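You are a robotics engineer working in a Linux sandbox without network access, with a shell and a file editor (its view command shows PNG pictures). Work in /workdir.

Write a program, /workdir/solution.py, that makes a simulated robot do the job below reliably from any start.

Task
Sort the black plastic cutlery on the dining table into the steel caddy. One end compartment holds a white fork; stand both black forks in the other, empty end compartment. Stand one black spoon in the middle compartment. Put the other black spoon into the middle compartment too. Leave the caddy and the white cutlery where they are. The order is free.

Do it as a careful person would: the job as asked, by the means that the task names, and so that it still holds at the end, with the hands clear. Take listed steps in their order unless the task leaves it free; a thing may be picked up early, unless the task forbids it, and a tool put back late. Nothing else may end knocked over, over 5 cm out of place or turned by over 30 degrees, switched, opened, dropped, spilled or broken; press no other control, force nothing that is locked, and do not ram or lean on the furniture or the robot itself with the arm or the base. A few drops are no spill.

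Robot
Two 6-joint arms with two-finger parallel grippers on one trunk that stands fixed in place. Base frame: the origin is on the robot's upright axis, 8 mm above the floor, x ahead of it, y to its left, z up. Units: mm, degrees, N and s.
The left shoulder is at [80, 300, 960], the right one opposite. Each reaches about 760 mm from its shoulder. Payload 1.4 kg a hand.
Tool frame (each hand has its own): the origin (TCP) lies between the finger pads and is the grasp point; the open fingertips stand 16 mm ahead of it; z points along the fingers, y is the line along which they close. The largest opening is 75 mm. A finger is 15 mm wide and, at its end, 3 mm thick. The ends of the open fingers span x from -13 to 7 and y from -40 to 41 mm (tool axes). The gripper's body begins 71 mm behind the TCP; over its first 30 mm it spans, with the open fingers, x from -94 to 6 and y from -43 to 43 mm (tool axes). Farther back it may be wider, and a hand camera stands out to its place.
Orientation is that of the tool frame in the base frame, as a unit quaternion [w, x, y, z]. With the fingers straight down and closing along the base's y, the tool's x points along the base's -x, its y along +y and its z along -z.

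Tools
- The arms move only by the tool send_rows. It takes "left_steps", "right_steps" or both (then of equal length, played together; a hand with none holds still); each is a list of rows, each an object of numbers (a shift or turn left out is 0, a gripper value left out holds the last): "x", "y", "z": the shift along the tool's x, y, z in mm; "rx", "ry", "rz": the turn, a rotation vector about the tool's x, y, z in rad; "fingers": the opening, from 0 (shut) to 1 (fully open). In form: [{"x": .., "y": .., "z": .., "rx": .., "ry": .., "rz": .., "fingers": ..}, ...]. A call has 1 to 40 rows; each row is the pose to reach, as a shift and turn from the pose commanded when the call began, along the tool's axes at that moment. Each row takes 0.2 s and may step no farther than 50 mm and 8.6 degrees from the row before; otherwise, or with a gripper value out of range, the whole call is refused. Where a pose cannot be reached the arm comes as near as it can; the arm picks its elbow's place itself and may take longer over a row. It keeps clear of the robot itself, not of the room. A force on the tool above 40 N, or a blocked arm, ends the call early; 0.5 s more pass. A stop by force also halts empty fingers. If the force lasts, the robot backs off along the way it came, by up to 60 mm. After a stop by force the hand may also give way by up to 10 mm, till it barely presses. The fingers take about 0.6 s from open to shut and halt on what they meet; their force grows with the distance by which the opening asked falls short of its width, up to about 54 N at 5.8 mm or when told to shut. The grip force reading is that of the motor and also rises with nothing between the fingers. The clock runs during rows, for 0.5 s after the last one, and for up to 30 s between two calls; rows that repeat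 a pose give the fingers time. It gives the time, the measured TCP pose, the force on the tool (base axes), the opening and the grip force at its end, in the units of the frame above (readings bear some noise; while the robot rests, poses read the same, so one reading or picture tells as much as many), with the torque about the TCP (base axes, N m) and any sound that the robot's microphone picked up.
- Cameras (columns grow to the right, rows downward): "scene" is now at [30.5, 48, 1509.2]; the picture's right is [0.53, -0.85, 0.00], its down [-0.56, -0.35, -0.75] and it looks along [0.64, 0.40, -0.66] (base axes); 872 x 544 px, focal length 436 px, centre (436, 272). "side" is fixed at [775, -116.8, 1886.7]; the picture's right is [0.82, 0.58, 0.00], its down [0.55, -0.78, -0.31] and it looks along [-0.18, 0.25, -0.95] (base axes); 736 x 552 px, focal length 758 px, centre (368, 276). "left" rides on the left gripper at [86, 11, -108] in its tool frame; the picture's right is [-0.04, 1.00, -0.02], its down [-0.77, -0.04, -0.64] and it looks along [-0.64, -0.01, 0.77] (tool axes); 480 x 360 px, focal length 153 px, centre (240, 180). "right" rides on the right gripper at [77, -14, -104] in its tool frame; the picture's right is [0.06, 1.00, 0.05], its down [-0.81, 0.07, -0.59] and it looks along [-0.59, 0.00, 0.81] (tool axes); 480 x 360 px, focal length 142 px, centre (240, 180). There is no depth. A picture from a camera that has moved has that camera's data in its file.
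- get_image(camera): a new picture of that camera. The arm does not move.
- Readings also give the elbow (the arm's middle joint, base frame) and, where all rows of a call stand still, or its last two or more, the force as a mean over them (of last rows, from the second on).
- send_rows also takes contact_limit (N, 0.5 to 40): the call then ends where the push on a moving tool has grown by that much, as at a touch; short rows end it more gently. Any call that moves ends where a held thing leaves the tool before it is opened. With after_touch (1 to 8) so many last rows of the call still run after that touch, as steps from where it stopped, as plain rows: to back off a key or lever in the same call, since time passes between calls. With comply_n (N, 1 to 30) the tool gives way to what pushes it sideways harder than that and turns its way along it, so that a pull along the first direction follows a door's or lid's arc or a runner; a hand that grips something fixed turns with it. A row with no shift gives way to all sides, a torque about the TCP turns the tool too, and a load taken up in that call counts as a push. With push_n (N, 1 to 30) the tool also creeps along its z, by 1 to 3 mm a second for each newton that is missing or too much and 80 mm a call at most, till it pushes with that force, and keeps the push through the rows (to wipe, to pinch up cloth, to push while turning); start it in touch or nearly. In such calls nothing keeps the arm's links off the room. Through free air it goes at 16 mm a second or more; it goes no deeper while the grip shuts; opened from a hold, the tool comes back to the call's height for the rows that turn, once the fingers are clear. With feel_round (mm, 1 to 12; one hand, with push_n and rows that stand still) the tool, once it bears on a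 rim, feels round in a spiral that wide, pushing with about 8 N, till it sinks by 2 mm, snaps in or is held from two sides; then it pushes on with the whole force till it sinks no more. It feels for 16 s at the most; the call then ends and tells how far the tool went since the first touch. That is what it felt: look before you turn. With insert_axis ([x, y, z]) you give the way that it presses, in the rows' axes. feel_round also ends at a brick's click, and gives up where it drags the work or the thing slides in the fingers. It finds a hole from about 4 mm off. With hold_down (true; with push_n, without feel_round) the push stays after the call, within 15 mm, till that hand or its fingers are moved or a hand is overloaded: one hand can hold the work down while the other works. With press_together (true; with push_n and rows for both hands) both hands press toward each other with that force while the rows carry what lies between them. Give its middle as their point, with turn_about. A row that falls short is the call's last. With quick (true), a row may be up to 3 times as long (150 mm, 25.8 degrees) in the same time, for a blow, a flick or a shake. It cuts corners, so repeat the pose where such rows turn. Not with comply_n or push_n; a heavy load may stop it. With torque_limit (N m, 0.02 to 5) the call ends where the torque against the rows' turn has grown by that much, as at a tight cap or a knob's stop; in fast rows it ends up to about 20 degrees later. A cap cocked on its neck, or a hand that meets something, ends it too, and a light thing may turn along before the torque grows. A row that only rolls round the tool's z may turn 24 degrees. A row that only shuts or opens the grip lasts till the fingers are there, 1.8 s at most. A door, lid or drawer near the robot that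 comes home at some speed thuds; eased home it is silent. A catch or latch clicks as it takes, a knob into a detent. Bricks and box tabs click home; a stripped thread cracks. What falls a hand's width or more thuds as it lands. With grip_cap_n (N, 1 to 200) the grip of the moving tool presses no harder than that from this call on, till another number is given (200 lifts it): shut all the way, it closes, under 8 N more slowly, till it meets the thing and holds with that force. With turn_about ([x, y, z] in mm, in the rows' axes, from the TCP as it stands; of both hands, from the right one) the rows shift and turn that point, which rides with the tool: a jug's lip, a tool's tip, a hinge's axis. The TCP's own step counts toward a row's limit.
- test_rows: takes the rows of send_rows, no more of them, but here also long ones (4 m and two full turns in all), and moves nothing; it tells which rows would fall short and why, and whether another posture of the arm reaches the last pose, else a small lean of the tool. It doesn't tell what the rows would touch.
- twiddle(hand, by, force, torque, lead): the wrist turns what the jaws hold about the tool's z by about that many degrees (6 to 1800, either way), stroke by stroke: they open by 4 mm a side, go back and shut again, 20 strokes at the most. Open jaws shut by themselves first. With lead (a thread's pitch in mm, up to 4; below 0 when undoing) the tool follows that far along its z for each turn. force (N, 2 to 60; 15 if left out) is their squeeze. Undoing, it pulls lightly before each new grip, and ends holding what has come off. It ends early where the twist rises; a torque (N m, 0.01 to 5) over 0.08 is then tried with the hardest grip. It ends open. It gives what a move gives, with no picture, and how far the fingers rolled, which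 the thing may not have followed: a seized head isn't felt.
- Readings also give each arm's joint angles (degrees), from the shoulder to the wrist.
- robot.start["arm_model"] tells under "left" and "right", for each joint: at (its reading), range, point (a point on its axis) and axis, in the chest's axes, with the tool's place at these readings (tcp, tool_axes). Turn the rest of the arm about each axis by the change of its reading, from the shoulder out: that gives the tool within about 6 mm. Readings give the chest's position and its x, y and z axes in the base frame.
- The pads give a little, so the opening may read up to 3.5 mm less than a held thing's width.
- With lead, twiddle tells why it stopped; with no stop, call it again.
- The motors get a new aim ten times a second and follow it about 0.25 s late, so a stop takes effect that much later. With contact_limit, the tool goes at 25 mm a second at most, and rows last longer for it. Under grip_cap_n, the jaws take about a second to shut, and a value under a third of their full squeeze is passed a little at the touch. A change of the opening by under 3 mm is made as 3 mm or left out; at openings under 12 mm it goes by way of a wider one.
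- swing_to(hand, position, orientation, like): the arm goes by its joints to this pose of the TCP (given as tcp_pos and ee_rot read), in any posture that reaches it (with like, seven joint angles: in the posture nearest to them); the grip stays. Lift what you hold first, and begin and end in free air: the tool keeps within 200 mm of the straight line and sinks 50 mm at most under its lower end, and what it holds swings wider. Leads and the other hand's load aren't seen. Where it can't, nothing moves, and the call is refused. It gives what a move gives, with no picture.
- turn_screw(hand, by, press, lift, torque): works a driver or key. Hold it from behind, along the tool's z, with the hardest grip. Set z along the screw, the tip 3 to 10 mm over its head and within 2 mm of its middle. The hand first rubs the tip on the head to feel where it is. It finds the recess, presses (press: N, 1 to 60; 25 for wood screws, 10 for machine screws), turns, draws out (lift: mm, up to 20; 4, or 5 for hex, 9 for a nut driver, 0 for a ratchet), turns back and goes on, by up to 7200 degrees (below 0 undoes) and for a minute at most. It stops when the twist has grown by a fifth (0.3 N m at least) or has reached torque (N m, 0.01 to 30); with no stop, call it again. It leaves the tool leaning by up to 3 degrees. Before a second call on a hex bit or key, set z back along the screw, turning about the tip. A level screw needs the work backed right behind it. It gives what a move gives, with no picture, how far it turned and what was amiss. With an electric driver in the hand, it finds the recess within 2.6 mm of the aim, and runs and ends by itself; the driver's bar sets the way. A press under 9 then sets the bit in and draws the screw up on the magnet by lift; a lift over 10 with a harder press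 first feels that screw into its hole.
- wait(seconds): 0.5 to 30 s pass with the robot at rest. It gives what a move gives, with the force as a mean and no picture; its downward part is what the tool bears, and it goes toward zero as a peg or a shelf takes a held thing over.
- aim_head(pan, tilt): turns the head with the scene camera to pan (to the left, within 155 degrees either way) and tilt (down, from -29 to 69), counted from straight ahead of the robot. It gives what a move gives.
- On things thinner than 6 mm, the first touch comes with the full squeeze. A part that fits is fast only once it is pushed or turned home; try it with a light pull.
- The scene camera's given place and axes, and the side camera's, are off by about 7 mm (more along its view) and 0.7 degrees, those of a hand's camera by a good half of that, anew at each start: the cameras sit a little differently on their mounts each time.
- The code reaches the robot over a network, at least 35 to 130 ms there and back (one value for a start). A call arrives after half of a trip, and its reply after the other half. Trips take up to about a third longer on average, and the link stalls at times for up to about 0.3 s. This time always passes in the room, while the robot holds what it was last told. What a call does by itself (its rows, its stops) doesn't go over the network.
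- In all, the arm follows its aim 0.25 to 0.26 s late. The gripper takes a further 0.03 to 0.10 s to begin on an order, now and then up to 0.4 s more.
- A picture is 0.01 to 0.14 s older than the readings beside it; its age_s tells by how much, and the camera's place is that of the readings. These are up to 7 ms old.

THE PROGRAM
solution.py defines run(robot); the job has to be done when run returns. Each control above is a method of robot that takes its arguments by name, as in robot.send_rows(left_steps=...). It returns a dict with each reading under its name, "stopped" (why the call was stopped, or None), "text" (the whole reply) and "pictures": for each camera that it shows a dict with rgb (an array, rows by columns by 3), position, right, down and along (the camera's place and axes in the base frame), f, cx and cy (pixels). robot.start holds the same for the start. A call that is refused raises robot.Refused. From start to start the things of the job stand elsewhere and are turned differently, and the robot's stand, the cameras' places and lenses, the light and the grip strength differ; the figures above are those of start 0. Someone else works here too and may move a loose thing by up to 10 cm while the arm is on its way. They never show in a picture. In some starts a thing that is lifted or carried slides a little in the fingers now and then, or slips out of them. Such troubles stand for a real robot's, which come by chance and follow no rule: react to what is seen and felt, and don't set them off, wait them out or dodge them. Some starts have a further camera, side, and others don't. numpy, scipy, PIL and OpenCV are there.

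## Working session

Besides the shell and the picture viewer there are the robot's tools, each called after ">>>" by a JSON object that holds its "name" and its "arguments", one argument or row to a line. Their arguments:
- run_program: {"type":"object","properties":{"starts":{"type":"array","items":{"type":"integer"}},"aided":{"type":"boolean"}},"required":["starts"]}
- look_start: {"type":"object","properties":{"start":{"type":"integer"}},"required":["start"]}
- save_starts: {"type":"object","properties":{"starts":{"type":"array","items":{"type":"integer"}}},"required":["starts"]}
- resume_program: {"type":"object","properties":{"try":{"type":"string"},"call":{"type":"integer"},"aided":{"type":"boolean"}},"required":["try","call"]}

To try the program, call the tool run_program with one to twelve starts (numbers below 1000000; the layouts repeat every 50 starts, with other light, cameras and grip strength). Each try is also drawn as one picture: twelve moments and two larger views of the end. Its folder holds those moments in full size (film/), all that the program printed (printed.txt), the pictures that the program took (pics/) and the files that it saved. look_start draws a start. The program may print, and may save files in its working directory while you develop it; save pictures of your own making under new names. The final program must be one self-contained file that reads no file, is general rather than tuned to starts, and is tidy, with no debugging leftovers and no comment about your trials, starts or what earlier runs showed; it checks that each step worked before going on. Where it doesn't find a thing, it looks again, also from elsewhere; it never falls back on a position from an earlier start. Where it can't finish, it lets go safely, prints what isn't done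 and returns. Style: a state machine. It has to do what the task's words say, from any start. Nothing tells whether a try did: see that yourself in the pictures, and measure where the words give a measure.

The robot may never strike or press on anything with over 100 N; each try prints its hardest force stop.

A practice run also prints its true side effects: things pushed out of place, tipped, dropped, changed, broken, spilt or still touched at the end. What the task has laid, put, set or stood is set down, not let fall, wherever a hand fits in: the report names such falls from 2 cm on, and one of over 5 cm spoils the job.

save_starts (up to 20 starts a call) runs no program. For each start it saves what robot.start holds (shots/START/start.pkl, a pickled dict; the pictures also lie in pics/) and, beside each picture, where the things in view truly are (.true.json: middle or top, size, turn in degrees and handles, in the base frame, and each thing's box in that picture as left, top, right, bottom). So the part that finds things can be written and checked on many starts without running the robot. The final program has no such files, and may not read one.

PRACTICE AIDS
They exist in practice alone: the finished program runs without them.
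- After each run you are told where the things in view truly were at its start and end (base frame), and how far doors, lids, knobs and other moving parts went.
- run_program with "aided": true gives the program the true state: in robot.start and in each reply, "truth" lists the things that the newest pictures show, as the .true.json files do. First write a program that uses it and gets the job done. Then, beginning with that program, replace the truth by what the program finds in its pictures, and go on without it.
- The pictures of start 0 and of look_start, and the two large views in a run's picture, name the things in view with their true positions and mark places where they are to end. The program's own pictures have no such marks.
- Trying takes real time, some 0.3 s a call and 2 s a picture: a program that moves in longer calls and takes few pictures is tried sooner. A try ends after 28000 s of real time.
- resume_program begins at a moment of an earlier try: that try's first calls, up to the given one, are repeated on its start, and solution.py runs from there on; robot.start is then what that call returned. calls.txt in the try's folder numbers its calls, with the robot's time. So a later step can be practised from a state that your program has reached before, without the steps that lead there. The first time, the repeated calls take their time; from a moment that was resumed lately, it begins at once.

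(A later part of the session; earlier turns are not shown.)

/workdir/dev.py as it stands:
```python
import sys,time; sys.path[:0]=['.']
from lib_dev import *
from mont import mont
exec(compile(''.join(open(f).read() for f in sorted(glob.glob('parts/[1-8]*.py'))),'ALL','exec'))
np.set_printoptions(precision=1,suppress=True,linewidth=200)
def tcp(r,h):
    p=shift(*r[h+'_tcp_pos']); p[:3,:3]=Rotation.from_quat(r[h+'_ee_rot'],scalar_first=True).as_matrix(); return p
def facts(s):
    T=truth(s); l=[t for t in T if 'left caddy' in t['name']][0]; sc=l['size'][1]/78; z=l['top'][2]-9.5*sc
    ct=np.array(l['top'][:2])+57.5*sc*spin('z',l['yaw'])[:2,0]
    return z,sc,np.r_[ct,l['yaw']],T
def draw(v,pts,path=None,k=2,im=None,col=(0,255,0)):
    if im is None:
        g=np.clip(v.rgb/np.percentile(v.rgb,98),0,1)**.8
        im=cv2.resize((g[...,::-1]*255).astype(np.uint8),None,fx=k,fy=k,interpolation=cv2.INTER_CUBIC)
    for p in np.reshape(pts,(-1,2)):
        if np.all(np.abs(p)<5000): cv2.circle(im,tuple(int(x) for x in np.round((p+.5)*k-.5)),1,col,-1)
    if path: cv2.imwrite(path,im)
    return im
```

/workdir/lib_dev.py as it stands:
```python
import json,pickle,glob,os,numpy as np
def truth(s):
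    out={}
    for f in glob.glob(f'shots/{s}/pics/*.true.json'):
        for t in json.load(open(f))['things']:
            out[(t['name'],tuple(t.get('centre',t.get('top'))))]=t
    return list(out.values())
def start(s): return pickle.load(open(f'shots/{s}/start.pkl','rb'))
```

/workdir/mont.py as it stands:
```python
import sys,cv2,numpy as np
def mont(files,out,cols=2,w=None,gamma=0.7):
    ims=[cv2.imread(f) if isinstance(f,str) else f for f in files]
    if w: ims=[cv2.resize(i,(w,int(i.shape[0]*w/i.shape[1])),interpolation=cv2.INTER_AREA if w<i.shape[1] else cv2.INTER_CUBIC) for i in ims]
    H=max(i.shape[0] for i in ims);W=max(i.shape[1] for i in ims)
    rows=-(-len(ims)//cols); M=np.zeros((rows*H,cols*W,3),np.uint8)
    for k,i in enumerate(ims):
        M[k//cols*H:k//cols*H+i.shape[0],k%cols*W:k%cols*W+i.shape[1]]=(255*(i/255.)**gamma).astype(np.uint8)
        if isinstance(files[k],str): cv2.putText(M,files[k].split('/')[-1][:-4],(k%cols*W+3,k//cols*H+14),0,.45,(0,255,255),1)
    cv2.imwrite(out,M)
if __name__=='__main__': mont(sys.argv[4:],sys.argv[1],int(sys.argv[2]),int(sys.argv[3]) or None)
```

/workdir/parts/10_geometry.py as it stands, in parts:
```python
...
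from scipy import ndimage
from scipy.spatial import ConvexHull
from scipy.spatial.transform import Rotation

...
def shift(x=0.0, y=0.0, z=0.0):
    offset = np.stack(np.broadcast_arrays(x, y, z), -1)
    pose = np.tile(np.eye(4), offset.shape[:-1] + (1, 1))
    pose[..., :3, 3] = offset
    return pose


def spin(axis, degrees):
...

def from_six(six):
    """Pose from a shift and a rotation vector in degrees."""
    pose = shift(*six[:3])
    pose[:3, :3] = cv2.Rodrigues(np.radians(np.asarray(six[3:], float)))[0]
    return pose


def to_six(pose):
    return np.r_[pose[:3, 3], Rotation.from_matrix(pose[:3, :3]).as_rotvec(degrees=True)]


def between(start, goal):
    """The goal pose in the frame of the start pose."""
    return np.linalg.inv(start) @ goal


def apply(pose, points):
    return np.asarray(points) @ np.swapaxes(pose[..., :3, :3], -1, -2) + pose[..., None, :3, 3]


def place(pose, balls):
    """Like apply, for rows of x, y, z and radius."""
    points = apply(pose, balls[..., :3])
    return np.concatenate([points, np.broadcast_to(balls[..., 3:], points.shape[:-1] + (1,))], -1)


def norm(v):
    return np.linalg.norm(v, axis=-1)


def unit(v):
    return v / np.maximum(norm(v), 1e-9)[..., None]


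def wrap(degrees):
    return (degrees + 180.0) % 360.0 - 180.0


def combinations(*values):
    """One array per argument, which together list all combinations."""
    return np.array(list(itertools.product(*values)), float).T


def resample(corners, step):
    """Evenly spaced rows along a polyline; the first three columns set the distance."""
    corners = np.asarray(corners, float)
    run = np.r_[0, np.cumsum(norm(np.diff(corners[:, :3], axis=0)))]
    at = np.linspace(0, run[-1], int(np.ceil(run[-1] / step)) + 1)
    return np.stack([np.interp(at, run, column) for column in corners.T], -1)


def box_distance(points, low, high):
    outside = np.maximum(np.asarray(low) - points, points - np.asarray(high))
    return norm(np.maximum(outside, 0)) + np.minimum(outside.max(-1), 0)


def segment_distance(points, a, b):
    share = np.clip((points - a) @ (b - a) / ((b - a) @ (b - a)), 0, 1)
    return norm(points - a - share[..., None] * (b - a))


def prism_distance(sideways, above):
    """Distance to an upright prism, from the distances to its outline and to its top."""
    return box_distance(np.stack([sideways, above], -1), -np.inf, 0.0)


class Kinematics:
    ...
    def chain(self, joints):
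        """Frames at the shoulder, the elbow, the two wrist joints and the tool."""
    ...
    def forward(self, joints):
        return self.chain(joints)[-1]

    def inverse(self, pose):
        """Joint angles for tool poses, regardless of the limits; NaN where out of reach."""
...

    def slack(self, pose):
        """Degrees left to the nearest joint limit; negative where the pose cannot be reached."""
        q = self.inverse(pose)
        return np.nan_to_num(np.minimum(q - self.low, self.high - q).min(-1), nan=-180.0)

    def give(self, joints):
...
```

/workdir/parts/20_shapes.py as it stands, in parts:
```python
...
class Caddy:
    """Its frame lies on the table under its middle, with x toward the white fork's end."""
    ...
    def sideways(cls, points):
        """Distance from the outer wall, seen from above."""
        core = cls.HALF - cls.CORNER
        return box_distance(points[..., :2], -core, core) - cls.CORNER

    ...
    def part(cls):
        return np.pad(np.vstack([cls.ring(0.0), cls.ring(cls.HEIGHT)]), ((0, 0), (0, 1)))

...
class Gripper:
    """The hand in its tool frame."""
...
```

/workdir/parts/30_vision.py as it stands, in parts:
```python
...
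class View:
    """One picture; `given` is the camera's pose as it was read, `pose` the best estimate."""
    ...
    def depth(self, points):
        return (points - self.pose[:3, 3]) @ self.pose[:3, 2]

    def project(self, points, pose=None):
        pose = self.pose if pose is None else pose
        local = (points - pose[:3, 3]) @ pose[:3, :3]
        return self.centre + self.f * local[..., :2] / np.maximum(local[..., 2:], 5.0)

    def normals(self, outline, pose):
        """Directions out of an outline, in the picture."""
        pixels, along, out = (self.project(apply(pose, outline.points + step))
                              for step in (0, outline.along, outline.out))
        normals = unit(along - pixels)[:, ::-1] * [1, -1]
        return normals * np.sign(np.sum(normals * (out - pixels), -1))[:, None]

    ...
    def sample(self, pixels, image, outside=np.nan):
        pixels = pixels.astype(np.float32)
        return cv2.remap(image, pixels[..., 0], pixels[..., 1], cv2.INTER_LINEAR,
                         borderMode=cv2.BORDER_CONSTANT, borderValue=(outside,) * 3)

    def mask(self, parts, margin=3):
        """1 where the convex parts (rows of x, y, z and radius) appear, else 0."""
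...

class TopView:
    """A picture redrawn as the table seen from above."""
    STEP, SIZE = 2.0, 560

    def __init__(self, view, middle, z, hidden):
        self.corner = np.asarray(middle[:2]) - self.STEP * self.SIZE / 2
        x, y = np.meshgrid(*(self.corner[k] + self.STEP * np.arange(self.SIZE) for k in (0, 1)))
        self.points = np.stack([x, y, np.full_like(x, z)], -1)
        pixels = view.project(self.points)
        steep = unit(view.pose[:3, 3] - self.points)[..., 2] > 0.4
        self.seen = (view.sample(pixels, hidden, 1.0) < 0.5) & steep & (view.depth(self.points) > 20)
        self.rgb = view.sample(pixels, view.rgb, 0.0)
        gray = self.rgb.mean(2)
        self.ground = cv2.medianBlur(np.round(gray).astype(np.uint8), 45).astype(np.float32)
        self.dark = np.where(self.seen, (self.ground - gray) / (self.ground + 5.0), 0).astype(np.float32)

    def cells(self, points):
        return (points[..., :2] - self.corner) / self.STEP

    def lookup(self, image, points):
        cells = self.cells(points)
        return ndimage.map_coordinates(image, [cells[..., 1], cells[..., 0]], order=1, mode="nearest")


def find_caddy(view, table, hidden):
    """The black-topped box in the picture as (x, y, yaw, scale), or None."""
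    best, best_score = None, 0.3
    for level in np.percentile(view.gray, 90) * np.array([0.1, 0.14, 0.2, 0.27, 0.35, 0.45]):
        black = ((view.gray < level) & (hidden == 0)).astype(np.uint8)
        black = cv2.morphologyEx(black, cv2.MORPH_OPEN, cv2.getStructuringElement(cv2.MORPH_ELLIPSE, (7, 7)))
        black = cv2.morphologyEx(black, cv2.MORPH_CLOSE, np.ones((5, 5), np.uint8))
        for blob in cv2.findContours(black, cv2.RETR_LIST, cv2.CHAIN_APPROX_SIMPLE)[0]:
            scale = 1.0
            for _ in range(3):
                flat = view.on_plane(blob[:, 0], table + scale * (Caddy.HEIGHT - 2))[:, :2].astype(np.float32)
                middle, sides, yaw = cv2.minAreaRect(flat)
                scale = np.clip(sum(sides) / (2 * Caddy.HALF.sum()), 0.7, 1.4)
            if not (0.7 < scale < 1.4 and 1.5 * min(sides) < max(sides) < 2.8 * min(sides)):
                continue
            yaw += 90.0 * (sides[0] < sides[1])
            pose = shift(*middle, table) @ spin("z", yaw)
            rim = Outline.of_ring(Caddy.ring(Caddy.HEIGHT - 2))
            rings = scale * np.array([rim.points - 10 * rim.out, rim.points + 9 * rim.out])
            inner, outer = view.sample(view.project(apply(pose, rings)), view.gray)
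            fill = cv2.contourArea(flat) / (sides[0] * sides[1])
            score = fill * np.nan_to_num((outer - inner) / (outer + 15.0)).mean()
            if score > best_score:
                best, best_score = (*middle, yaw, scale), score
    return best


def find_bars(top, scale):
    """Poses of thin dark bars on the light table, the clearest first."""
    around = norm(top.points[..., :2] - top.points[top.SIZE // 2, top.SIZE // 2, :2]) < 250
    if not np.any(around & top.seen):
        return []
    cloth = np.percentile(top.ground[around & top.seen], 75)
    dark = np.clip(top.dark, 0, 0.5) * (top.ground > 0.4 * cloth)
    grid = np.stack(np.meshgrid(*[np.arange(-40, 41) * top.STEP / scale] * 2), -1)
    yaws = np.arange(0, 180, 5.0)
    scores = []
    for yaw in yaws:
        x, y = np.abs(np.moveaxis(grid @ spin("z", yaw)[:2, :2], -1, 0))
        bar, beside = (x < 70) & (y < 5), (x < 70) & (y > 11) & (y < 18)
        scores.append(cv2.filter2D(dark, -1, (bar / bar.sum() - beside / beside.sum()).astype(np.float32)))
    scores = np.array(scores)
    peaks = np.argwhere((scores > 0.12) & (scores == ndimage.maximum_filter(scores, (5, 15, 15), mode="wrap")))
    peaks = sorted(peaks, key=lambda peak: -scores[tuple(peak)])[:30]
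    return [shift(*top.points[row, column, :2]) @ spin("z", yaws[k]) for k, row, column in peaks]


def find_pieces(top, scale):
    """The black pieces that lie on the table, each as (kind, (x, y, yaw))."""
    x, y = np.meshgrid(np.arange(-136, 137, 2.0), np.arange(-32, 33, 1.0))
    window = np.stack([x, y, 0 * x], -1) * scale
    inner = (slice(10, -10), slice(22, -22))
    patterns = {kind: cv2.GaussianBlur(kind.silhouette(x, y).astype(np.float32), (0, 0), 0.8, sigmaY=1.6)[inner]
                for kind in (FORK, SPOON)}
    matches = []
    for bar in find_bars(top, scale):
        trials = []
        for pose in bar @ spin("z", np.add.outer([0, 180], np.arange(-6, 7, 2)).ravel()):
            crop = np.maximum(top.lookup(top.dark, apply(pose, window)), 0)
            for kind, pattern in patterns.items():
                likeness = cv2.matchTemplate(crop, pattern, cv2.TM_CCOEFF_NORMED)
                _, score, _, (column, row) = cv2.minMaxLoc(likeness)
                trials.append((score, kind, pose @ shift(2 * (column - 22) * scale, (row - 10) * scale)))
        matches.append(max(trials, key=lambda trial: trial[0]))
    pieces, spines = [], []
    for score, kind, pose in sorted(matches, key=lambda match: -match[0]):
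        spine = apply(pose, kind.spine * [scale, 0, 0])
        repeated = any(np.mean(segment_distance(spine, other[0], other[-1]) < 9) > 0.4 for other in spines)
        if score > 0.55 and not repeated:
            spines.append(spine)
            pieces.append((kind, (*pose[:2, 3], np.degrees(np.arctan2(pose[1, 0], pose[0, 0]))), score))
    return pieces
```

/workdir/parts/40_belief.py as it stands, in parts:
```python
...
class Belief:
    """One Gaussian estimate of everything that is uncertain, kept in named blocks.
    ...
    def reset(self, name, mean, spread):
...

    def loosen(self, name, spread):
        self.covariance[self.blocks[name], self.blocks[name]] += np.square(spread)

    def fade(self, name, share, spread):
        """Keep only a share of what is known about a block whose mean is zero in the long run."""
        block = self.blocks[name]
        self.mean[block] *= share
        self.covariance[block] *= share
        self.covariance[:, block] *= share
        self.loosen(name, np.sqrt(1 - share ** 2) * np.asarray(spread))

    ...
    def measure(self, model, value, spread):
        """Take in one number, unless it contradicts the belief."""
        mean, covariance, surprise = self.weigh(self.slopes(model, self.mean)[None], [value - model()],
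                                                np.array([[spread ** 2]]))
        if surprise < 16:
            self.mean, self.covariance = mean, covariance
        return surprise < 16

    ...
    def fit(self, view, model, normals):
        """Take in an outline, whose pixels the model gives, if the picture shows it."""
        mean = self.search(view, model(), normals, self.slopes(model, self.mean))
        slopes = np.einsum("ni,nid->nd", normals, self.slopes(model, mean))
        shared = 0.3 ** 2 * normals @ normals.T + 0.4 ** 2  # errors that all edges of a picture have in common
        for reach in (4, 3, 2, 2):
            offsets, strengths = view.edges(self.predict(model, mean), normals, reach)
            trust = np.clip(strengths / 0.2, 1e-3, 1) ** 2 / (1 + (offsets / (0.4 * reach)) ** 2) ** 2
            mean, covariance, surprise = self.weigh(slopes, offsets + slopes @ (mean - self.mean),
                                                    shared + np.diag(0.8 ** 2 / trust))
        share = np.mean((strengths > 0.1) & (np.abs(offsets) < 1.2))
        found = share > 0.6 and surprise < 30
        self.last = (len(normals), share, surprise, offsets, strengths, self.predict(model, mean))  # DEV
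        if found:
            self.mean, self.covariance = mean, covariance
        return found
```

```bash
cd /workdir && python3 - <<'EOF'
p='parts/10_geometry.py'; s=open(p).read()
s=s.replace('''    def slack(self, pose):
        """Degrees left to the nearest joint limit; negative where the pose cannot be reached."""
        q = self.inverse(pose)
        return np.nan_to_num(np.minimum(q - self.low, self.high - q).min(-1), nan=-180.0)
''','''    def slack(self, joints):
        """Degrees left to the nearest joint limit; negative where the arm cannot go."""
        return np.nan_to_num(np.minimum(joints - self.low, self.high - joints).min(-1), nan=-180.0)
''')
s=s.replace('''def from_six(six):''','''def enlarge(scale):
    return np.diag([scale, scale, scale, 1.0])


def from_six(six):''')
open(p,'w').write(s)
EOF
cat > parts/50_arm.py <<'EOF'
# ---------------------------------------------------------------- arms

class Setback(Exception):
    """A step did not work out."""


class Arm(Kinematics):
    """Moves one arm. Its `reading` is the tool's pose by the motors, `tool()` the true pose."""
    PLAY = [1.2, 1.2, 1.2, 0.25, 0.25, 0.25]  # the error that changes with the posture
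    ROW_KEYS = ("x", "y", "z", "rx", "ry", "rz")

    def __init__(self, robot, name, belief):
        super().__init__(robot.start["arm_model"][name], np.array(robot.start["chest position"]))
        self.robot, self.name, self.belief = robot, name, belief
        for block, spread in (("joints", [1.5] * 6), ("base", [3, 3, 3, 0.4, 0.4, 0.4]), ("play", self.PLAY),
                              ("mount", [2.5, 2.5, 5, 0.3, 0.3, 0.3])):
            belief.reset((name, block), 0.0, spread)
        self.read(robot.start)
        self.command = self.reading
        self.camera = between(self.reading, View(name, robot.start["pictures"][name]).given)

    def read(self, reply):
        self.reading = shift(*reply[f"{self.name}_tcp_pos"])
        self.reading[:3, :3] = Rotation.from_quat(np.roll(reply[f"{self.name}_ee_rot"], -1)).as_matrix()
        self.angles = self.joints(reply[f"{self.name}_joint angles"])
        self.rest = between(self.forward(self.angles), self.reading)
        self.opening = reply[f"{self.name}_width"]

    def base(self):
        return shift(*self.root) @ from_six(self.belief[self.name, "base"]) @ shift(*-self.root)

    def tool_at(self, angles):
        return self.base() @ self.forward(angles + self.belief[self.name, "joints"])

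    def angles_for(self, poses):
        return self.inverse(between(self.base(), poses)) - self.belief[self.name, "joints"]

    def tool(self):
        return self.tool_at(self.angles) @ self.rest @ from_six(self.belief[self.name, "play"])

    def hand_parts(self, opening):
        """The gripper with its camera, in the tool frame."""
        return [*Gripper.parts(opening), resample([(-15, 0, -120, 14), (*self.camera[:3, 3], 22)], 25.0)]

    def parts(self):
        """The whole arm as it stands, with the hand's camera last."""
        joints = [np.r_[frame[:3, 3], radius] for frame, radius in zip(self.chain(self.angles), (60, 65, 50, 45))]
        links = [np.array(pair) for pair in zip(joints, joints[1:])]
        return links + [place(self.tool(), part) for part in self.hand_parts(self.opening)]

    def send(self, poses, opening=None):
        """Command one pose after the other, in the motors' terms."""
        for first in range(0, len(poses), 40):
            rows, before = [], self.reading
            for pose in poses[first:first + 40]:
                step = to_six(between(self.command, pose))
                rows.append(dict(zip(self.ROW_KEYS, np.r_[step[:3], np.radians(step[3:])].tolist())))
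                if opening is not None:
                    rows[-1]["fingers"] = float(min(opening / Gripper.OPENING, 1.0))
            reply = self.robot.send_rows(**{f"{self.name}_steps": rows})
            self.read(reply)
            self.command = pose
            self.belief.fade((self.name, "play"), np.exp(-steps_apart(before, self.reading, 300, 60)), self.PLAY)
            if reply["stopped"] or steps_apart(self.command, self.reading, 35, 8) > 1:
                self.command = self.reading
                raise Setback(reply["stopped"] or f"the {self.name} arm did not arrive")

    def follow(self, path, opening=None):
        """Move along a dense list of joint angles."""
        poses = self.forward(path)
        run = np.cumsum([0.0] + [steps_apart(a, b, 32, 7) for a, b in zip(poses, poses[1:])])
        at = np.linspace(0, run[-1], int(run[-1]) + 2)[1:]
        self.send(self.forward(np.stack([np.interp(at, run, joint) for joint in path.T], -1)), opening)

    def move(self, goal, speed=100.0):
        """Move the true tool straight to the goal, allowing for how it now trails its command."""
        step = to_six(between(self.command, self.reading @ between(self.tool(), goal)
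                              @ between(self.reading, self.command)))
        count = int(max(norm(step[:3]) / (0.2 * speed), norm(step[3:]) / 5)) + 1
        self.send([self.command @ from_six(step * row / count) for row in range(1, count + 1)])

    def settle(self, goal, tolerance=2.0):
        """Correct the command until the tool rests at the goal despite the joints' friction."""
        for _ in range(5):
            if steps_apart(self.tool(), goal, tolerance, 1.0) < 1:
                break
            self.move(goal)

    def set_opening(self, opening):
        self.send([self.command] * 2, opening)


EOF
python3 - <<'EOF'
p='/workdir/parts/10_geometry.py'; s=open(p).read()
s=s.replace('''def apply(pose, points):''','''def steps_apart(start, goal, length, angle):
    """How many steps of this length and angle lie between two poses."""
    step = to_six(between(start, goal))
    return max(norm(step[:3]) / length, norm(step[3:]) / angle)


def apply(pose, points):''')
open(p,'w').write(s)
EOF
cat > tmp/t_top.py <<'EOF'
exec(open('dev.py').read())
ims=[]
for s in (0,2,5,15,20,29,1,13):
    d=start(s); z,sc,c,T=facts(s); v=View('scene',d['pictures']['scene'])
    top=TopView(v,c,z,0*v.gray)
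    im=(np.clip(top.rgb/np.percentile(top.rgb,99),0,1)*255).astype(np.uint8)[...,::-1]
    ims.append(np.ascontiguousarray(im[40:520,40:520][::-1]))
cv2.imwrite('tmp/a.png',np.vstack([np.hstack(ims[:4]),np.hstack(ims[4:])]))
EOF
python3 tmp/t_top.py
```

```text
(no output)
```

View /workdir/tmp/a.png

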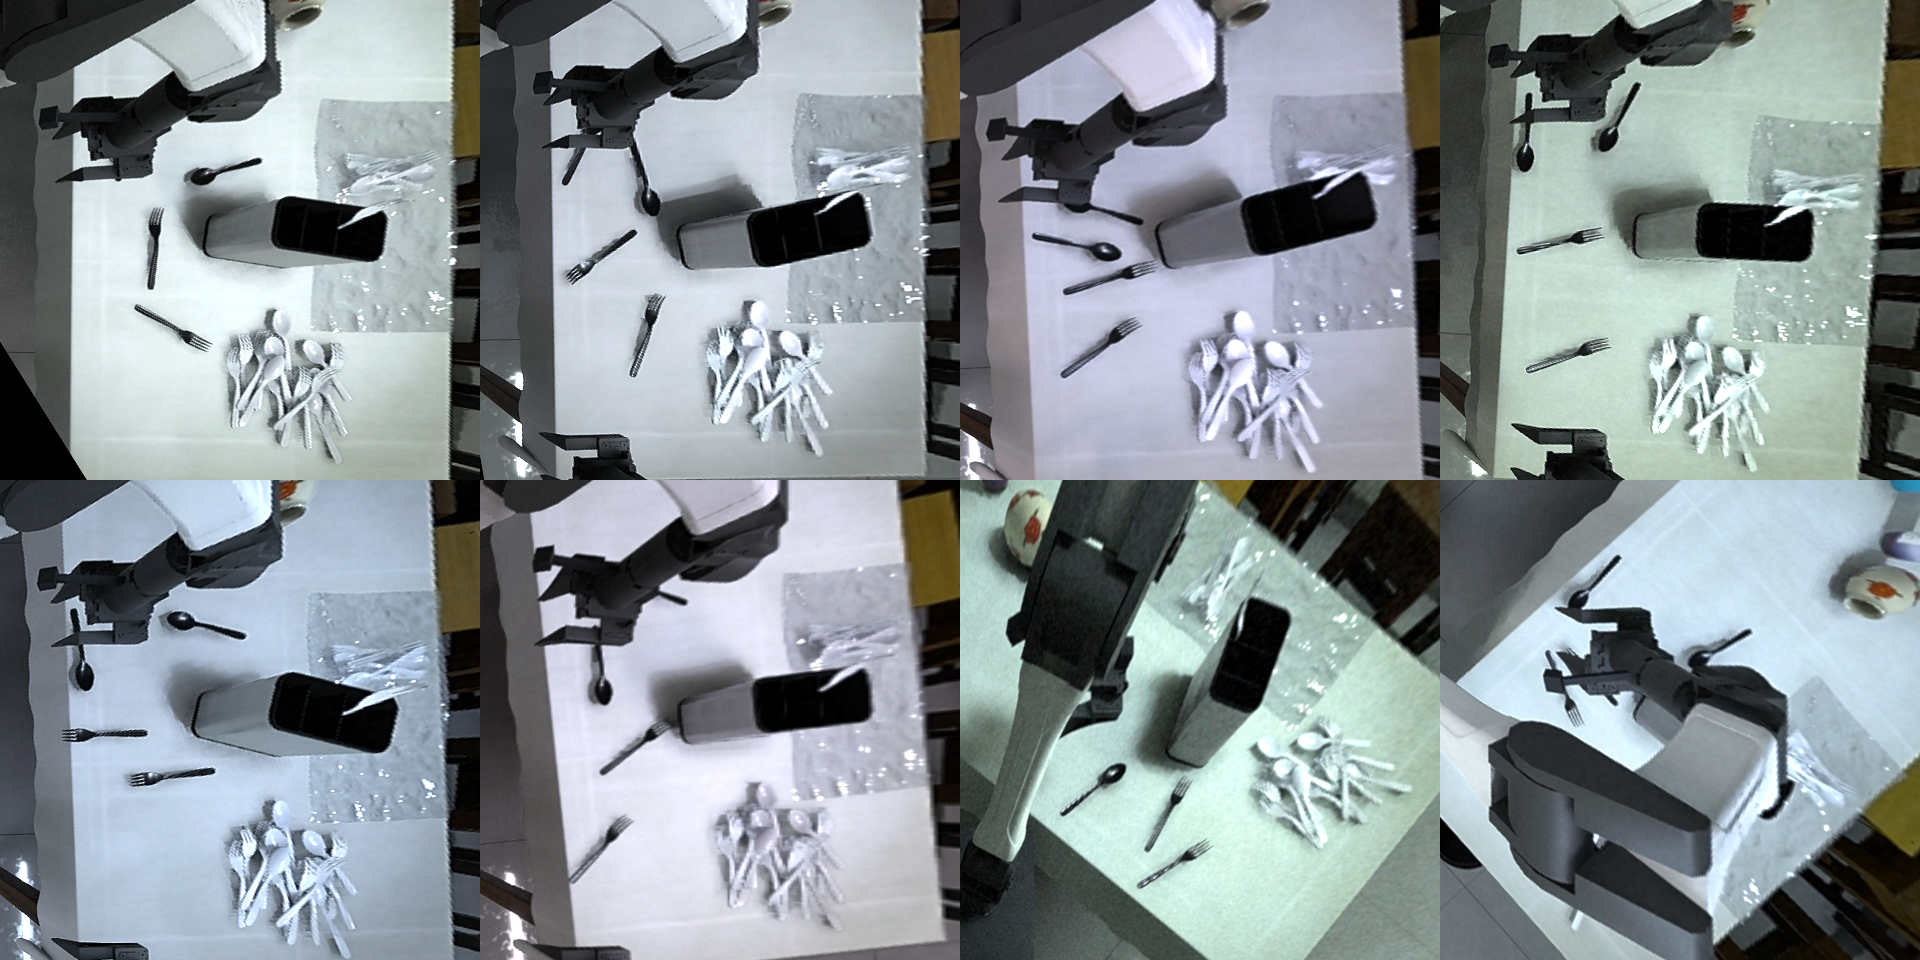

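```bash
cd /workdir && python3 - <<'EOF'
p='parts/30_vision.py'; s=open(p).read()
i=s.index('class TopView:'); j=s.index('def find_caddy')
s=s[:i]+'''class TopView:
    """A picture redrawn as the table seen from above."""
    STEP, SIZE = 2.0, 600

    def __init__(self, view, middle, z, hidden):
        self.corner = np.asarray(middle[:2]) - self.STEP * self.SIZE / 2
        x, y = np.meshgrid(*(self.corner[k] + self.STEP * np.arange(self.SIZE) for k in (0, 1)))
        self.points = np.stack([x, y, np.full_like(x, z)], -1)
        pixels = view.project(self.points)
        steep = unit(view.pose[:3, 3] - self.points)[..., 2] > 0.4
        self.seen = (view.sample(pixels, hidden, 1.0) < 0.5) & steep & (view.depth(self.points) > 20)
        self.gray = view.sample(pixels, view.rgb, 0.0).mean(2)
        nearest = ndimage.distance_transform_edt(~self.seen, return_distances=False, return_indices=True)
        ground = cv2.medianBlur(np.round(self.gray[tuple(nearest)]).astype(np.uint8), 45).astype(np.float32)
        self.dark = self.seen * (ground - self.gray) / (ground + 5.0)
        around = ground[self.seen & (norm(self.points[..., :2] - middle[:2]) < 300)]
        self.lightness = ground / (np.percentile(around, 75) + 1.0 if around.size else np.inf)

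    def lookup(self, image, points):
        cells = (points[..., :2] - self.corner) / self.STEP
        return ndimage.map_coordinates(image, [cells[..., 1], cells[..., 0]], order=1, mode="nearest")

    def distance(self, region):
        """Signed distance to a region."""
        return self.STEP * (ndimage.distance_transform_edt(~region) - ndimage.distance_transform_edt(region))

    def free_space(self, known):
        """Distances to the border of the bare table and to the clutter on it, apart from known things."""
        smooth = ndimage.gaussian_gradient_magnitude(np.log(self.gray + 10.0), 1.5) < 0.03
        labels, _ = ndimage.label(ndimage.binary_opening(self.seen & (smooth | known) & (self.lightness > 0.6),
                                                         iterations=5))
        bare = labels == 1 + np.argmax(np.bincount(labels.ravel(), minlength=2)[1:])
        table = np.zeros(bare.shape, np.uint8)
        if bare.any():
            cv2.fillConvexPoly(table, cv2.convexHull(cv2.findNonZero(bare.astype(np.uint8))), 1)
        clutter = ndimage.binary_erosion(table, iterations=8) & self.seen & ~smooth & ~known & (self.dark < 0.15)
        return -self.distance(bare), self.distance(ndimage.binary_closing(clutter, iterations=4))


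'''+s[j:]
i=s.index('def find_bars'); j=s.index('    grid = np.stack')
s=s[:i]+'''def find_bars(top, scale):
    """Poses of thin dark bars on the light table, the clearest first."""
    dark = np.clip(top.dark, 0, 0.5) * (top.lightness > 0.4)
'''+s[j:]
s=s.replace("kind.spine * [scale, 0, 0]","kind.spine[:, :3] * scale")
s=s.replace("if score > 0.55 and not repeated","if score > 0.65 and not repeated")
s=s.replace('each as (kind, (x, y, yaw))."""','each as (kind, (x, y, yaw), score), the clearest first."""')
open(p,'w').write(s)
p='parts/10_geometry.py'; s=open(p).read()
s=s.replace("from scipy.spatial import ConvexHull\n","")
open(p,'w').write(s)
EOF
cat > parts/60_world.py <<'EOF'
# ---------------------------------------------------------------- the world

@dataclass(frozen=True)
class Piece:
    kind: Cutlery
    number: int


@dataclass
class Grip:
    """A way to hold a piece; `pose` is the tool's in the piece's frame."""
    arm: Arm
    piece: Piece
    pose: np.ndarray
    width: float
    cost: float


class World:
    """What is known about the table and the things on it, and how pictures add to that."""
    PLATFORM = (-70, -405, 0), (155, 405, 893)

    def __init__(self, robot):
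        self.robot, self.belief = robot, Belief()
        self.belief.reset("table", [765.0, 1.0], [45.0, 0.07])  # any dining table's height; the things' scale
        self.belief.reset(("scene", "mount"), 0.0, [5, 5, 8, 0.5, 0.5, 0.5])
        self.arms = {name: Arm(robot, name, self.belief) for name in ("left", "right")}
        self.lying = []
        self.standing = {FORK: [], SPOON: []}  # the side of the caddy that each one leans to
        self.held = None
        self.top = self.bare = self.clutter = None

    @property
    def table(self):
        return self.belief["table"][0]

    @property
    def scale(self):
        return self.belief["table"][1]

    def pose(self, thing):
        """The pose of "caddy", of "held" or of a lying piece."""
        if thing == "held":
            return self.held.arm.tool() @ self.in_hand()
        x, y, yaw = self.belief[thing]
        return shift(x, y, self.table) @ spin("z", yaw)

    def frame(self, thing):
        return self.pose(thing) @ enlarge(self.scale)

    def in_hand(self):
        """The held piece's pose in the tool frame."""
        return Gripper.PAD @ from_six(self.belief["held"]) @ np.linalg.inv(self.held.pose @ Gripper.PAD)

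    def spine(self, piece):
        return place(self.pose(piece), piece.kind.spine * self.scale)

    def clearance(self, balls, but=None):
        """The least gap between each set of balls and anything that stands on or by the table."""
        points, scale = balls[..., :3], self.scale
        local = apply(np.linalg.inv(self.frame("caddy")), points)
        flat = local[..., :2]
        prisms = [(scale * Caddy.sideways(flat), Caddy.HEIGHT),
                  (scale * box_distance(flat, (Caddy.CELL - 15, -55), (Caddy.CELL + 15, 55)), 168.0),
                  (self.top.lookup(self.clutter, points).clip(-3), 30.0)]
        prisms += [(scale * (norm(flat - (Caddy.MIDDLE[kind], 34 * side)) - 20), Caddy.FLOOR + 1.95 * kind.end)
                   for kind, sides in self.standing.items() for side in sides]
        for spine in (self.spine(piece) for piece in self.lying if piece != but):
            prisms += [(segment_distance(points[..., :2], a[:2], b[:2]) - a[3], 12.0)
                       for a, b in (spine[[0, -1]], spine[[-3, -4]])]
        gaps = [prism_distance(sideways, scale * (local[..., 2] - height)) for sideways, height in prisms]
        return (np.min(gaps + [box_distance(points, *self.PLATFORM)], 0) - balls[..., 3]).min(-1)

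    def camera(self, view):
        arm = self.arms.get(view.name)
        return (arm.tool() @ arm.camera if arm else view.given) @ from_six(self.belief[view.name, "mount"])

    def look(self, camera):
        view = View(camera, self.robot.get_image(camera=camera)["pictures"][camera])
        view.pose = self.camera(view)
        return view

    def hidden(self, view, but=None):
        """Where in a picture the arms, the held piece and the caddy are in the way."""
        parts = [part for arm in self.arms.values() for part in arm.parts()[:-1 if arm.name == view.name else None]]
        if self.held and but != "held":
            parts.append(place(self.pose("held"), self.held.piece.kind.spine * self.scale))
        if but != "caddy":
            parts.append(place(self.frame("caddy"), Caddy.part()))
        return view.mask(parts)

    def fit(self, view, frame, outline, hidden):
        """Whether the picture shows the outline near where it is expected; None if that is out of sight."""
        points = apply(frame(), outline.points)
        outline = outline[(view.sample(view.project(points)[None], hidden, 1.0)[0] == 0) & (view.depth(points) > 25)]
        if len(outline.points) < max(16, 0.25 * len(points)):
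            return None
        found = self.belief.fit(view, lambda: view.project(apply(frame(), outline.points), self.camera(view)),
                                view.normals(outline, frame()))
        view.pose = self.camera(view)
        return found

    def see(self, view, thing):
        if thing == "caddy":
            outline = Caddy.outline(between(self.frame(thing), view.pose)[:3, 3])
        else:
            outline = (self.held.piece if thing == "held" else thing).kind.outline
        return self.fit(view, lambda: self.frame(thing), outline, self.hidden(view, but=thing))

    def see_fingers(self, view):
        arm = self.arms[view.name]
        return self.fit(view, arm.tool, Gripper.outline(arm.opening), view.mask([]))

    def locate_caddy(self, view):
        """Find the caddy anywhere in the picture, and which of its ends holds the white fork."""
        found = find_caddy(view, self.table, self.hidden(view, but="caddy"))
        if found is None:
            return False
        self.belief.reset("caddy", found[:3], [100, 100, 5])
        rim = apply(self.frame("caddy"), [[0, 0, Caddy.HEIGHT]])
        self.anchor(view, "caddy", Caddy.HEIGHT, view.project(rim)[0])
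        if not self.see(view, "caddy"):
            return False
        x, y = combinations(np.arange(36, 82, 1.5), np.arange(-38, 39, 1.5))
        opening = np.c_[x, y, 0 * x + Caddy.HEIGHT]
        opening = opening[Caddy.sideways(opening) < -6]
        ends = view.sample(view.project(apply(self.frame("caddy"), [opening, opening * [-1, 1, 1]])), view.gray, 0.0)
        self.ends = np.percentile(ends, 98, axis=1)  # DEV
        if np.argmax(np.percentile(ends, 98, axis=1)) == 1:
            self.belief.add("caddy", [0, 0, 180])
        return True

    def anchor(self, view, thing, height, pixel):
        """Tie a newly found thing to the ray on which it was found."""
        for k in (0, 1):
            self.belief.measure(lambda: view.project(apply(self.frame(thing), [[0, 0, height]]),
                                                     self.camera(view))[0, k], pixel[k], 3.0)

    def locate_pieces(self, view):
        """Add the black pieces that the picture shows on the table to the known ones."""
        top = TopView(view, self.belief["caddy"], self.table + 6, self.hidden(view))
        self.scores = []  # DEV
        for kind, pose, score in find_pieces(top, self.scale):
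            unused = [piece for piece in (Piece(kind, 0), Piece(kind, 1)) if piece not in self.lying]
            if not unused or any(norm(self.belief[piece][:2] - pose[:2]) < 15 for piece in self.lying):
                continue
            self.belief.reset(unused[0], pose, [100, 100, 3])
            self.anchor(view, unused[0], 6, view.project(np.r_[pose[:2], top.points[0, 0, 2]]))
            if self.see(view, unused[0]):
                self.lying.append(unused[0])
            self.scores.append((kind, pose, score, unused[0] in self.lying, self.belief.last))  # DEV
        return top

    def map_table(self, top):
        known = np.zeros(top.seen.shape, bool)
        for ball in (ball for piece in self.lying for ball in self.spine(piece)):
            known |= norm(top.points[..., :2] - ball[:2]) < ball[3] + 22
        self.top, (self.bare, self.clutter) = top, top.free_space(known)


EOF
python3 - <<'EOF'
p='/workdir/parts/40_belief.py'; s=open(p).read()
s=s.replace('''    def loosen(self''','''    def add(self, name, step):
        self.mean[self.blocks[name]] += step

    def loosen(self''')
s=s.replace("found = share > 0.6 and surprise < 30","found = bool(share > 0.6 and surprise < 30)")
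open(p,'w').write(s)
EOF
cat parts/[1-6]*.py > solution.py; cat >> solution.py <<'EOF'
import pickle
def run(robot):
    w=World(robot); log=[]
    for arm in w.arms.values():
        for q in ([arm.angles[0],-10,70,60,0,0],[0,-22,72,0,0,0]):
            try: arm.follow(np.linspace(arm.angles,q,40))
            except Setback as e: print(e,arm.angles)
    r=robot.wait(seconds=0.5)
    r={k:v for k,v in r.items() if k!='pictures'}; r['arm_model']=robot.start['arm_model']
    r['pictures']={c:robot.get_image(camera=c)['pictures'][c] for c in ('scene','left','right')}
    pickle.dump(r,open('park.pkl','wb'))
EOF
```

```text
(no output)
```

>>> {"name": "run_program", "arguments": {
  "starts": [13],
  "aided": true
}}

```text
start 13: the program ran to its end; ended at 13 s after 8 calls; force stops 0; side effects: none; picture: runs/008_start13/film.png
truly, at the start (base frame, mm): plastic fork middle [453.0, -449.0, 791.0], turned -68.0 degrees; left caddy compartment top [634.0, -491.0, 794.0], turned -34.0 degrees; plastic fork middle [508.0, -428.0, 791.0], turned 134.0 degrees; plastic spoon middle [764.0, -370.0, 791.0], turned -155.0 degrees; middle caddy compartment top [681.0, -523.0, 794.0], turned -34.0 degrees; plastic spoon middle [516.0, -241.0, 791.0], turned -136.0 degrees; cutlery caddy middle [681.0, -523.0, 845.0], turned -34.0 degrees; plastic fork middle [443.0, -677.0, 791.0], turned 44.0 degrees; plastic fork middle [474.0, -673.0, 789.0], turned 47.0 degrees; plastic fork middle [489.0, -682.0, 796.0], turned 18.0 degrees; plastic fork middle [500.0, -690.0, 791.0], turned 40.0 degrees; plastic fork middle [740.0, -537.0, 870.0], turned 65.0 degrees; plastic spoon middle [468.0, -712.0, 795.0], turned 19.0 degrees; plastic spoon middle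 [519.0, -716.0, 795.0], turned 65.0 degrees; plastic spoon middle [562.0, -695.0, 791.0], turned 54.0 degrees
truly, at the end (base frame, mm): plastic fork middle [453.0, -449.0, 791.0], turned -68.0 degrees; left caddy compartment top [634.0, -491.0, 794.0], turned -34.0 degrees; plastic fork middle [508.0, -428.0, 791.0], turned 134.0 degrees; plastic spoon middle [764.0, -370.0, 791.0], turned -155.0 degrees; middle caddy compartment top [681.0, -523.0, 794.0], turned -34.0 degrees; plastic spoon middle [516.0, -241.0, 791.0], turned -136.0 degrees
```

```bash
cd /workdir && P=runs/008_start13; ls $P/pics $P/film | head -40 | tr '\n' ' '; python3 mont.py tmp/a.png 2 800 $P/pics/006_scene.png $(ls $P/film/* | tail -1)
```

```text
runs/008_start13/film: 00_0s.png 01_0s.png 02_6s.png 03_6s.png 04_6s.png 05_11s.png 06_11s.png 07_13s.png 08_13s.png 09_13s.png 10_13s.png 11_13s.png  runs/008_start13/pics: 000_left.json 000_left.png 000_right.json 000_right.png 000_scene.json 000_scene.png 000_side.json 000_side.png 008_scene.json 008_scene.png 009_left.json 009_left.png 010_right.json 010_right.png [ WARN:0@0.010] global loadsave.cpp:275 findDecoder imread_('runs/008_start13/pics/006_scene.png'): can't open/read file: check file path/integrity
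Traceback (most recent call last):
  File "/workdir/mont.py", line 11, in <module>
    if __name__=='__main__': mont(sys.argv[4:],sys.argv[1],int(sys.argv[2]),int(sys.argv[3]) or None)
                             ~~~~^^^^^^^^^^^^^^^^^^^^^^^^^^^^^^^^^^^^^^^^^^^^^^^^^^^^^^^^^^^^^^^^^^^^
  File "/workdir/mont.py", line 4, in mont
    if w: ims=[cv2.resize(i,(w,int(i.shape[0]*w/i.shape[1])),interpolation=cv2.INTER_AREA if w<i.shape[1] else cv2.INTER_CUBIC) for i in ims]
                                   ^^^^^^^
AttributeError: 'NoneType' object has no attribute 'shape'
```

View /workdir/tmp/a.png

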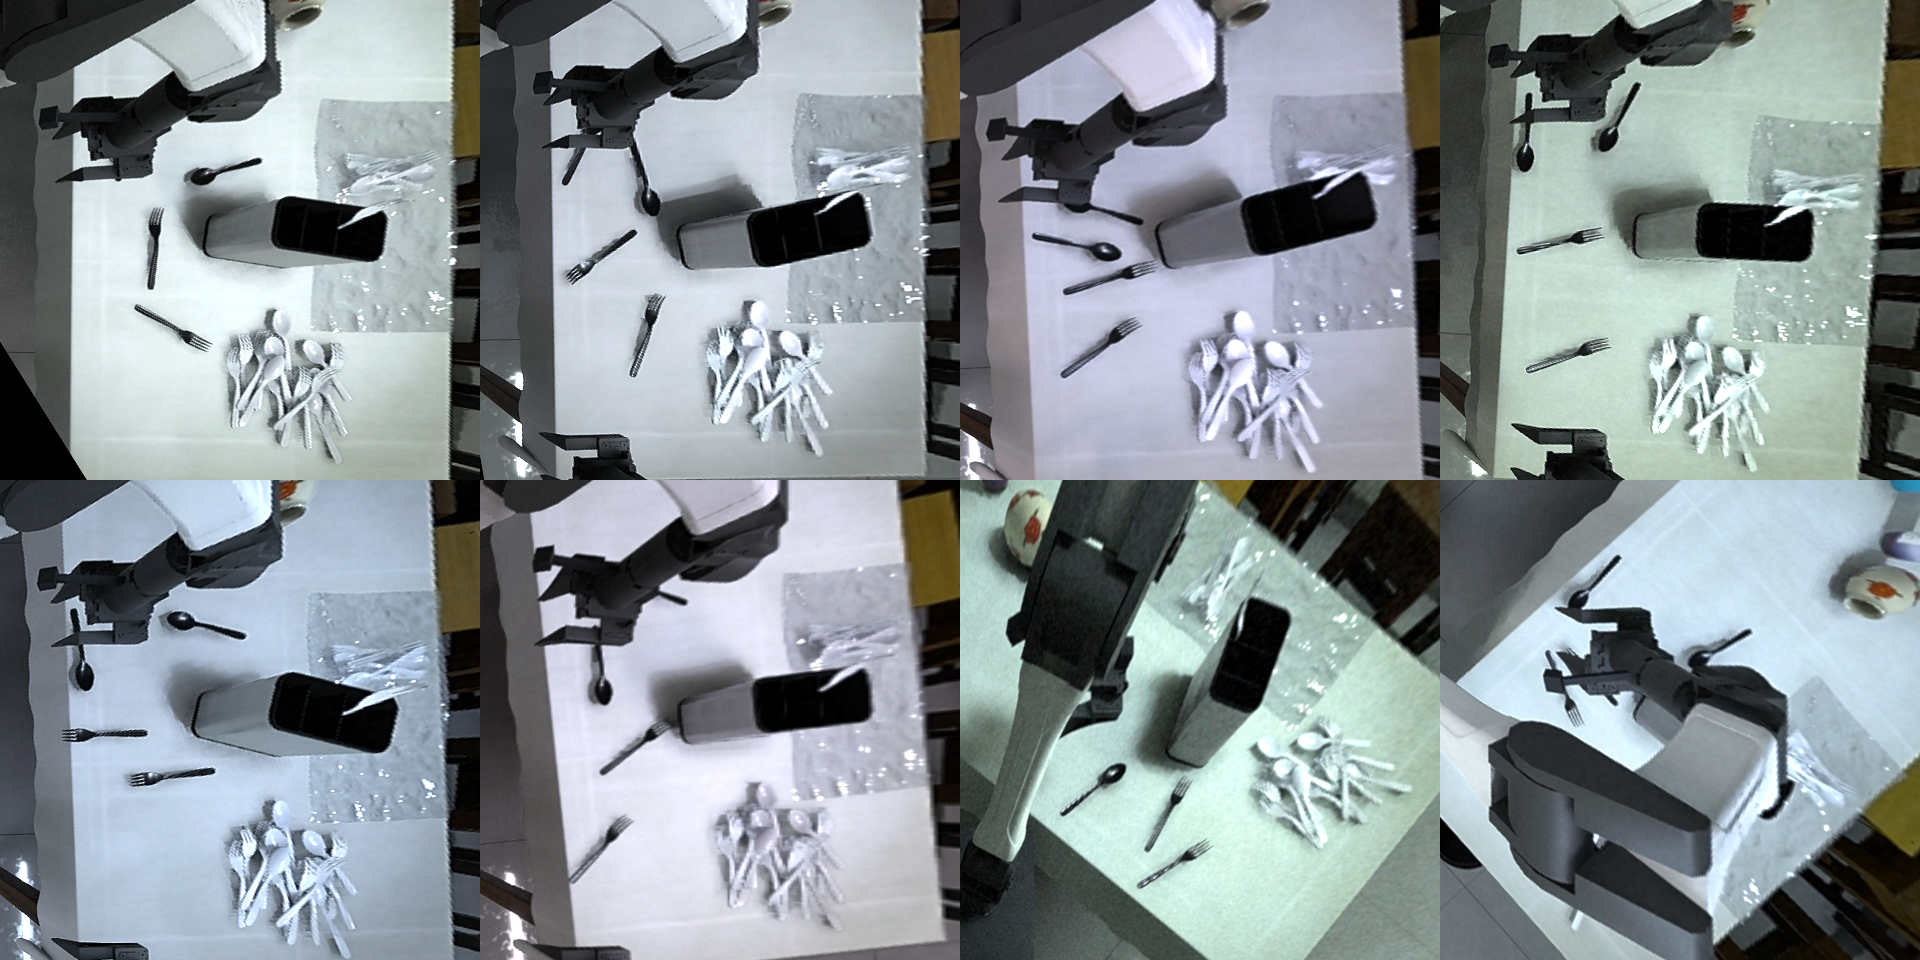

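View /workdir/runs/008_start13/pics/008_scene.png

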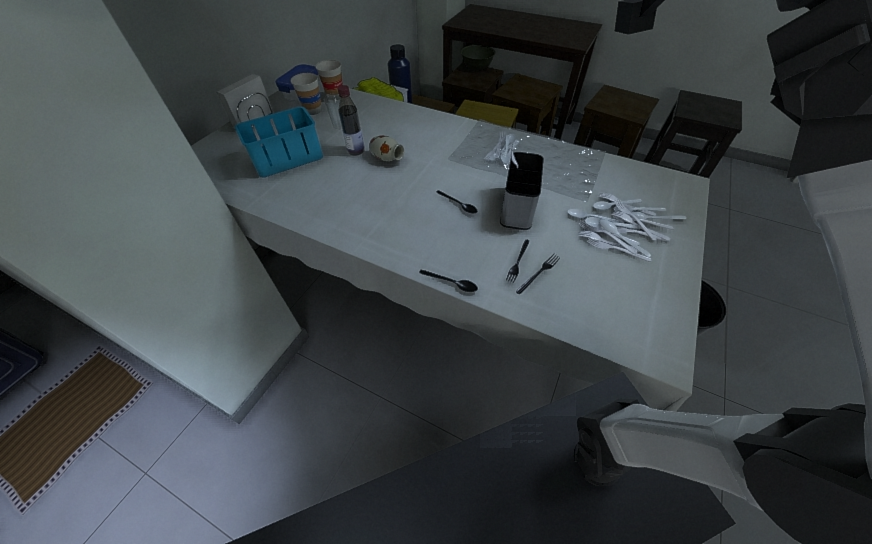

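```bash
cd /workdir && cat >> dev.py <<'EOF'
class Still:
    def __init__(s,d): s.start=d
    def get_image(s,camera): return s.start
def nearest(T,p):
    t=min((t for t in T if 'plastic' in t['name']),key=lambda t:np.hypot(t['centre'][0]-p[0],t['centre'][1]-p[1]))
    return t,np.r_[p[:2]-np.array(t['centre'][:2]),wrap(p[2]-t['yaw'])]
EOF
cat > tmp/t_sur.py <<'EOF'
exec(open('dev.py').read())
ims=[]
for s in ([int(a) for a in sys.argv[1:]] or range(30)):
    d=start(s) if s!=13 else pickle.load(open('runs/008_start13/park.pkl','rb'))
    z,sc,c,T=facts(s); w=World(Still(d)); v=w.look('scene'); t0=time.time()
    if not w.locate_caddy(v): print(s,'no caddy',getattr(w.belief,'last',[0]*3)[:3]); continue
    L=w.belief.last; im=draw(v,L[5]); e=w.belief['caddy']-c; e[2]=wrap(e[2]); t1=time.time()
    top=w.locate_pieces(v); w.map_table(top); o=[]
    for kind,p,score,ok,last in w.scores:
        t,er=nearest(T,np.array(p)); good=norm(er[:2])<45 and kind.name in t['name'] and abs(er[2])<10
        o.append(f"{kind.name[0]}{100*score:.0f}/{100*last[1]:.0f}"+('' if ok else 'x')+('' if good else '!BAD'))
    print(s,f'{L[1]:.2f} dz {w.table-z:.0f} ds {100*(w.scale/sc-1):.0f}',e.round(),np.sort(w.ends).round(),*o,f'{time.time()-t0:.0f}s')
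    g=(np.clip(top.gray/np.percentile(top.gray,99),0,1)*255).astype(np.uint8); im=np.dstack([g]*3)
    im[w.bare>25,0]//=2; im[w.clutter<0,1]//=3; im[~top.seen]//=2; ims.append(cv2.resize(im[::-1],(400,400)))
n=min(len(ims),10)//5*5
if n: cv2.imwrite('tmp/a.png',np.vstack([np.hstack(ims[i:i+5]) for i in range(0,n,5)]))
EOF
python3 tmp/t_sur.py 13 $(seq 0 12) $(seq 14 29)
```

```text
13 0.99 dz -20 ds 2 [ 12. -20.   0.] [  6. 142.] f95/100 f94/100 s93/99 s88/100 4s
0 0.97 dz -19 ds 2 [30.  4.  0.] [  8. 152.] s92/97 f92/92 f87/100 3s
1 0.78 dz -16 ds -1 [14. 14. -0.] [  7. 102.] f92/100 f90/93 s89/79 3s
2 0.99 dz -9 ds -1 [17.  1. -0.] [ 10. 157.] f85/95 s83/99 f80/97 3s
3 0.97 dz -10 ds 1 [14. -7. -0.] [  6. 134.] f92/72 f91/99 s90/99 s86/100 4s
4 0.96 dz 13 ds -3 [-8. -4. -0.] [ 15. 188.] s92/100 s89/96 f86/97 f86/97 4s
5 0.96 dz 6 ds -2 [-5.  6.  1.] [  6. 117.] f94/97 s91/96 f87/99 s69/61!BAD 4s
6 0.96 dz 25 ds -4 [-16.  -4.  -0.] [ 10. 166.] f93/96 s89/99 s88/100 f85/96 4s
7 0.96 dz 11 ds -2 [-13.  -7.   0.] [ 10. 180.] s92/100 s88/99 f86/97 f80/95 4s
8 0.96 dz 37 ds -6 [-22.   8.   1.] [  8. 135.] f96/100 f94/99 s93/100 s92/100 3s
9 0.97 dz 16 ds -4 [-18.   2.  -0.] [  8. 144.] f92/100 f92/95 s91/99 s88/96 3s
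10 0.95 dz 33 ds -7 [-17. -11.   1.] [  7. 146.] f96/99 s91/99 f91/100 s90/100 3s
11 0.89 dz -1 ds 1 [ 5. 10.  0.] [  8. 138.] f94/100 s92/97 s92/100 f92/100 3s
12 0.96 dz 22 ds -3 [-14.   0.   1.] [  8. 158.] s94/97 f90/97 s89/100 2s
14 0.96 dz 26 ds -5 [-19.  -1.   0.] [ 12. 177.] s94/100 s92/100 f89/99 f83/92 3s
15 0.96 dz 5 ds -1 [-7.  3.  1.] [  6. 155.] f90/85 s88/100 f82/95 s80/100 3s
16 0.96 dz 6 ds -2 [-3.  1.  0.] [  6. 122.] f91/95 s91/100 s90/100 f87/100 3s
17 0.82 dz 34 ds -4 [-28.  -1.  -0.] [ 16. 198.] f90/100 f80/91 s65/95 3s
18 0.97 dz -15 ds 3 [27. 15. -0.] [  7. 149.] f92/100 f79/95 s68/67!BAD 3s
19 0.99 dz 23 ds -2 [-17.  -1.   0.] [ 10. 163.] f91/99 s91/100 f85/97 2s
20 0.97 dz 10 ds -1 [-6. -2.  0.] [  7. 137.] f94/99 s91/100 f91/97 s75/100 3s
21 0.96 dz 3 ds -1 [ 8. -0. -1.] [ 10. 149.] f92/100 s90/99 f87/96 3s
22 0.92 dz 33 ds -5 [-13.   2.   0.] [ 11. 183.] s94/99 f94/100 f87/100 3s
23 0.96 dz 32 ds -5 [-25.   3.  -0.] [  9. 150.] s93/100 f92/100 s89/97 f86/91 3s
24 no caddy [0, 0, 0]
25 0.81 dz 34 ds -6 [-24.  -3.   0.] [ 18. 196.] f81/99 f67/100 2s
26 0.92 dz -7 ds -1 [-7.  8.  1.] [ 10. 151.] s88/82 s84/100 f75/89 f70/43x!BAD f66/61!BAD 3s
27 0.88 dz 26 ds -4 [-19.  15.   1.] [ 14. 180.] f92/100 f90/88 s83/96 3s
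28 0.94 dz 26 ds -2 [-5.  3. -0.] [ 12. 161.] s93/100 f91/100 s90/94 f88/99 3s
29 0.96 dz 7 ds -1 [6. 4. 0.] [  7. 148.] f92/97 f82/93 s65/100 3s
```

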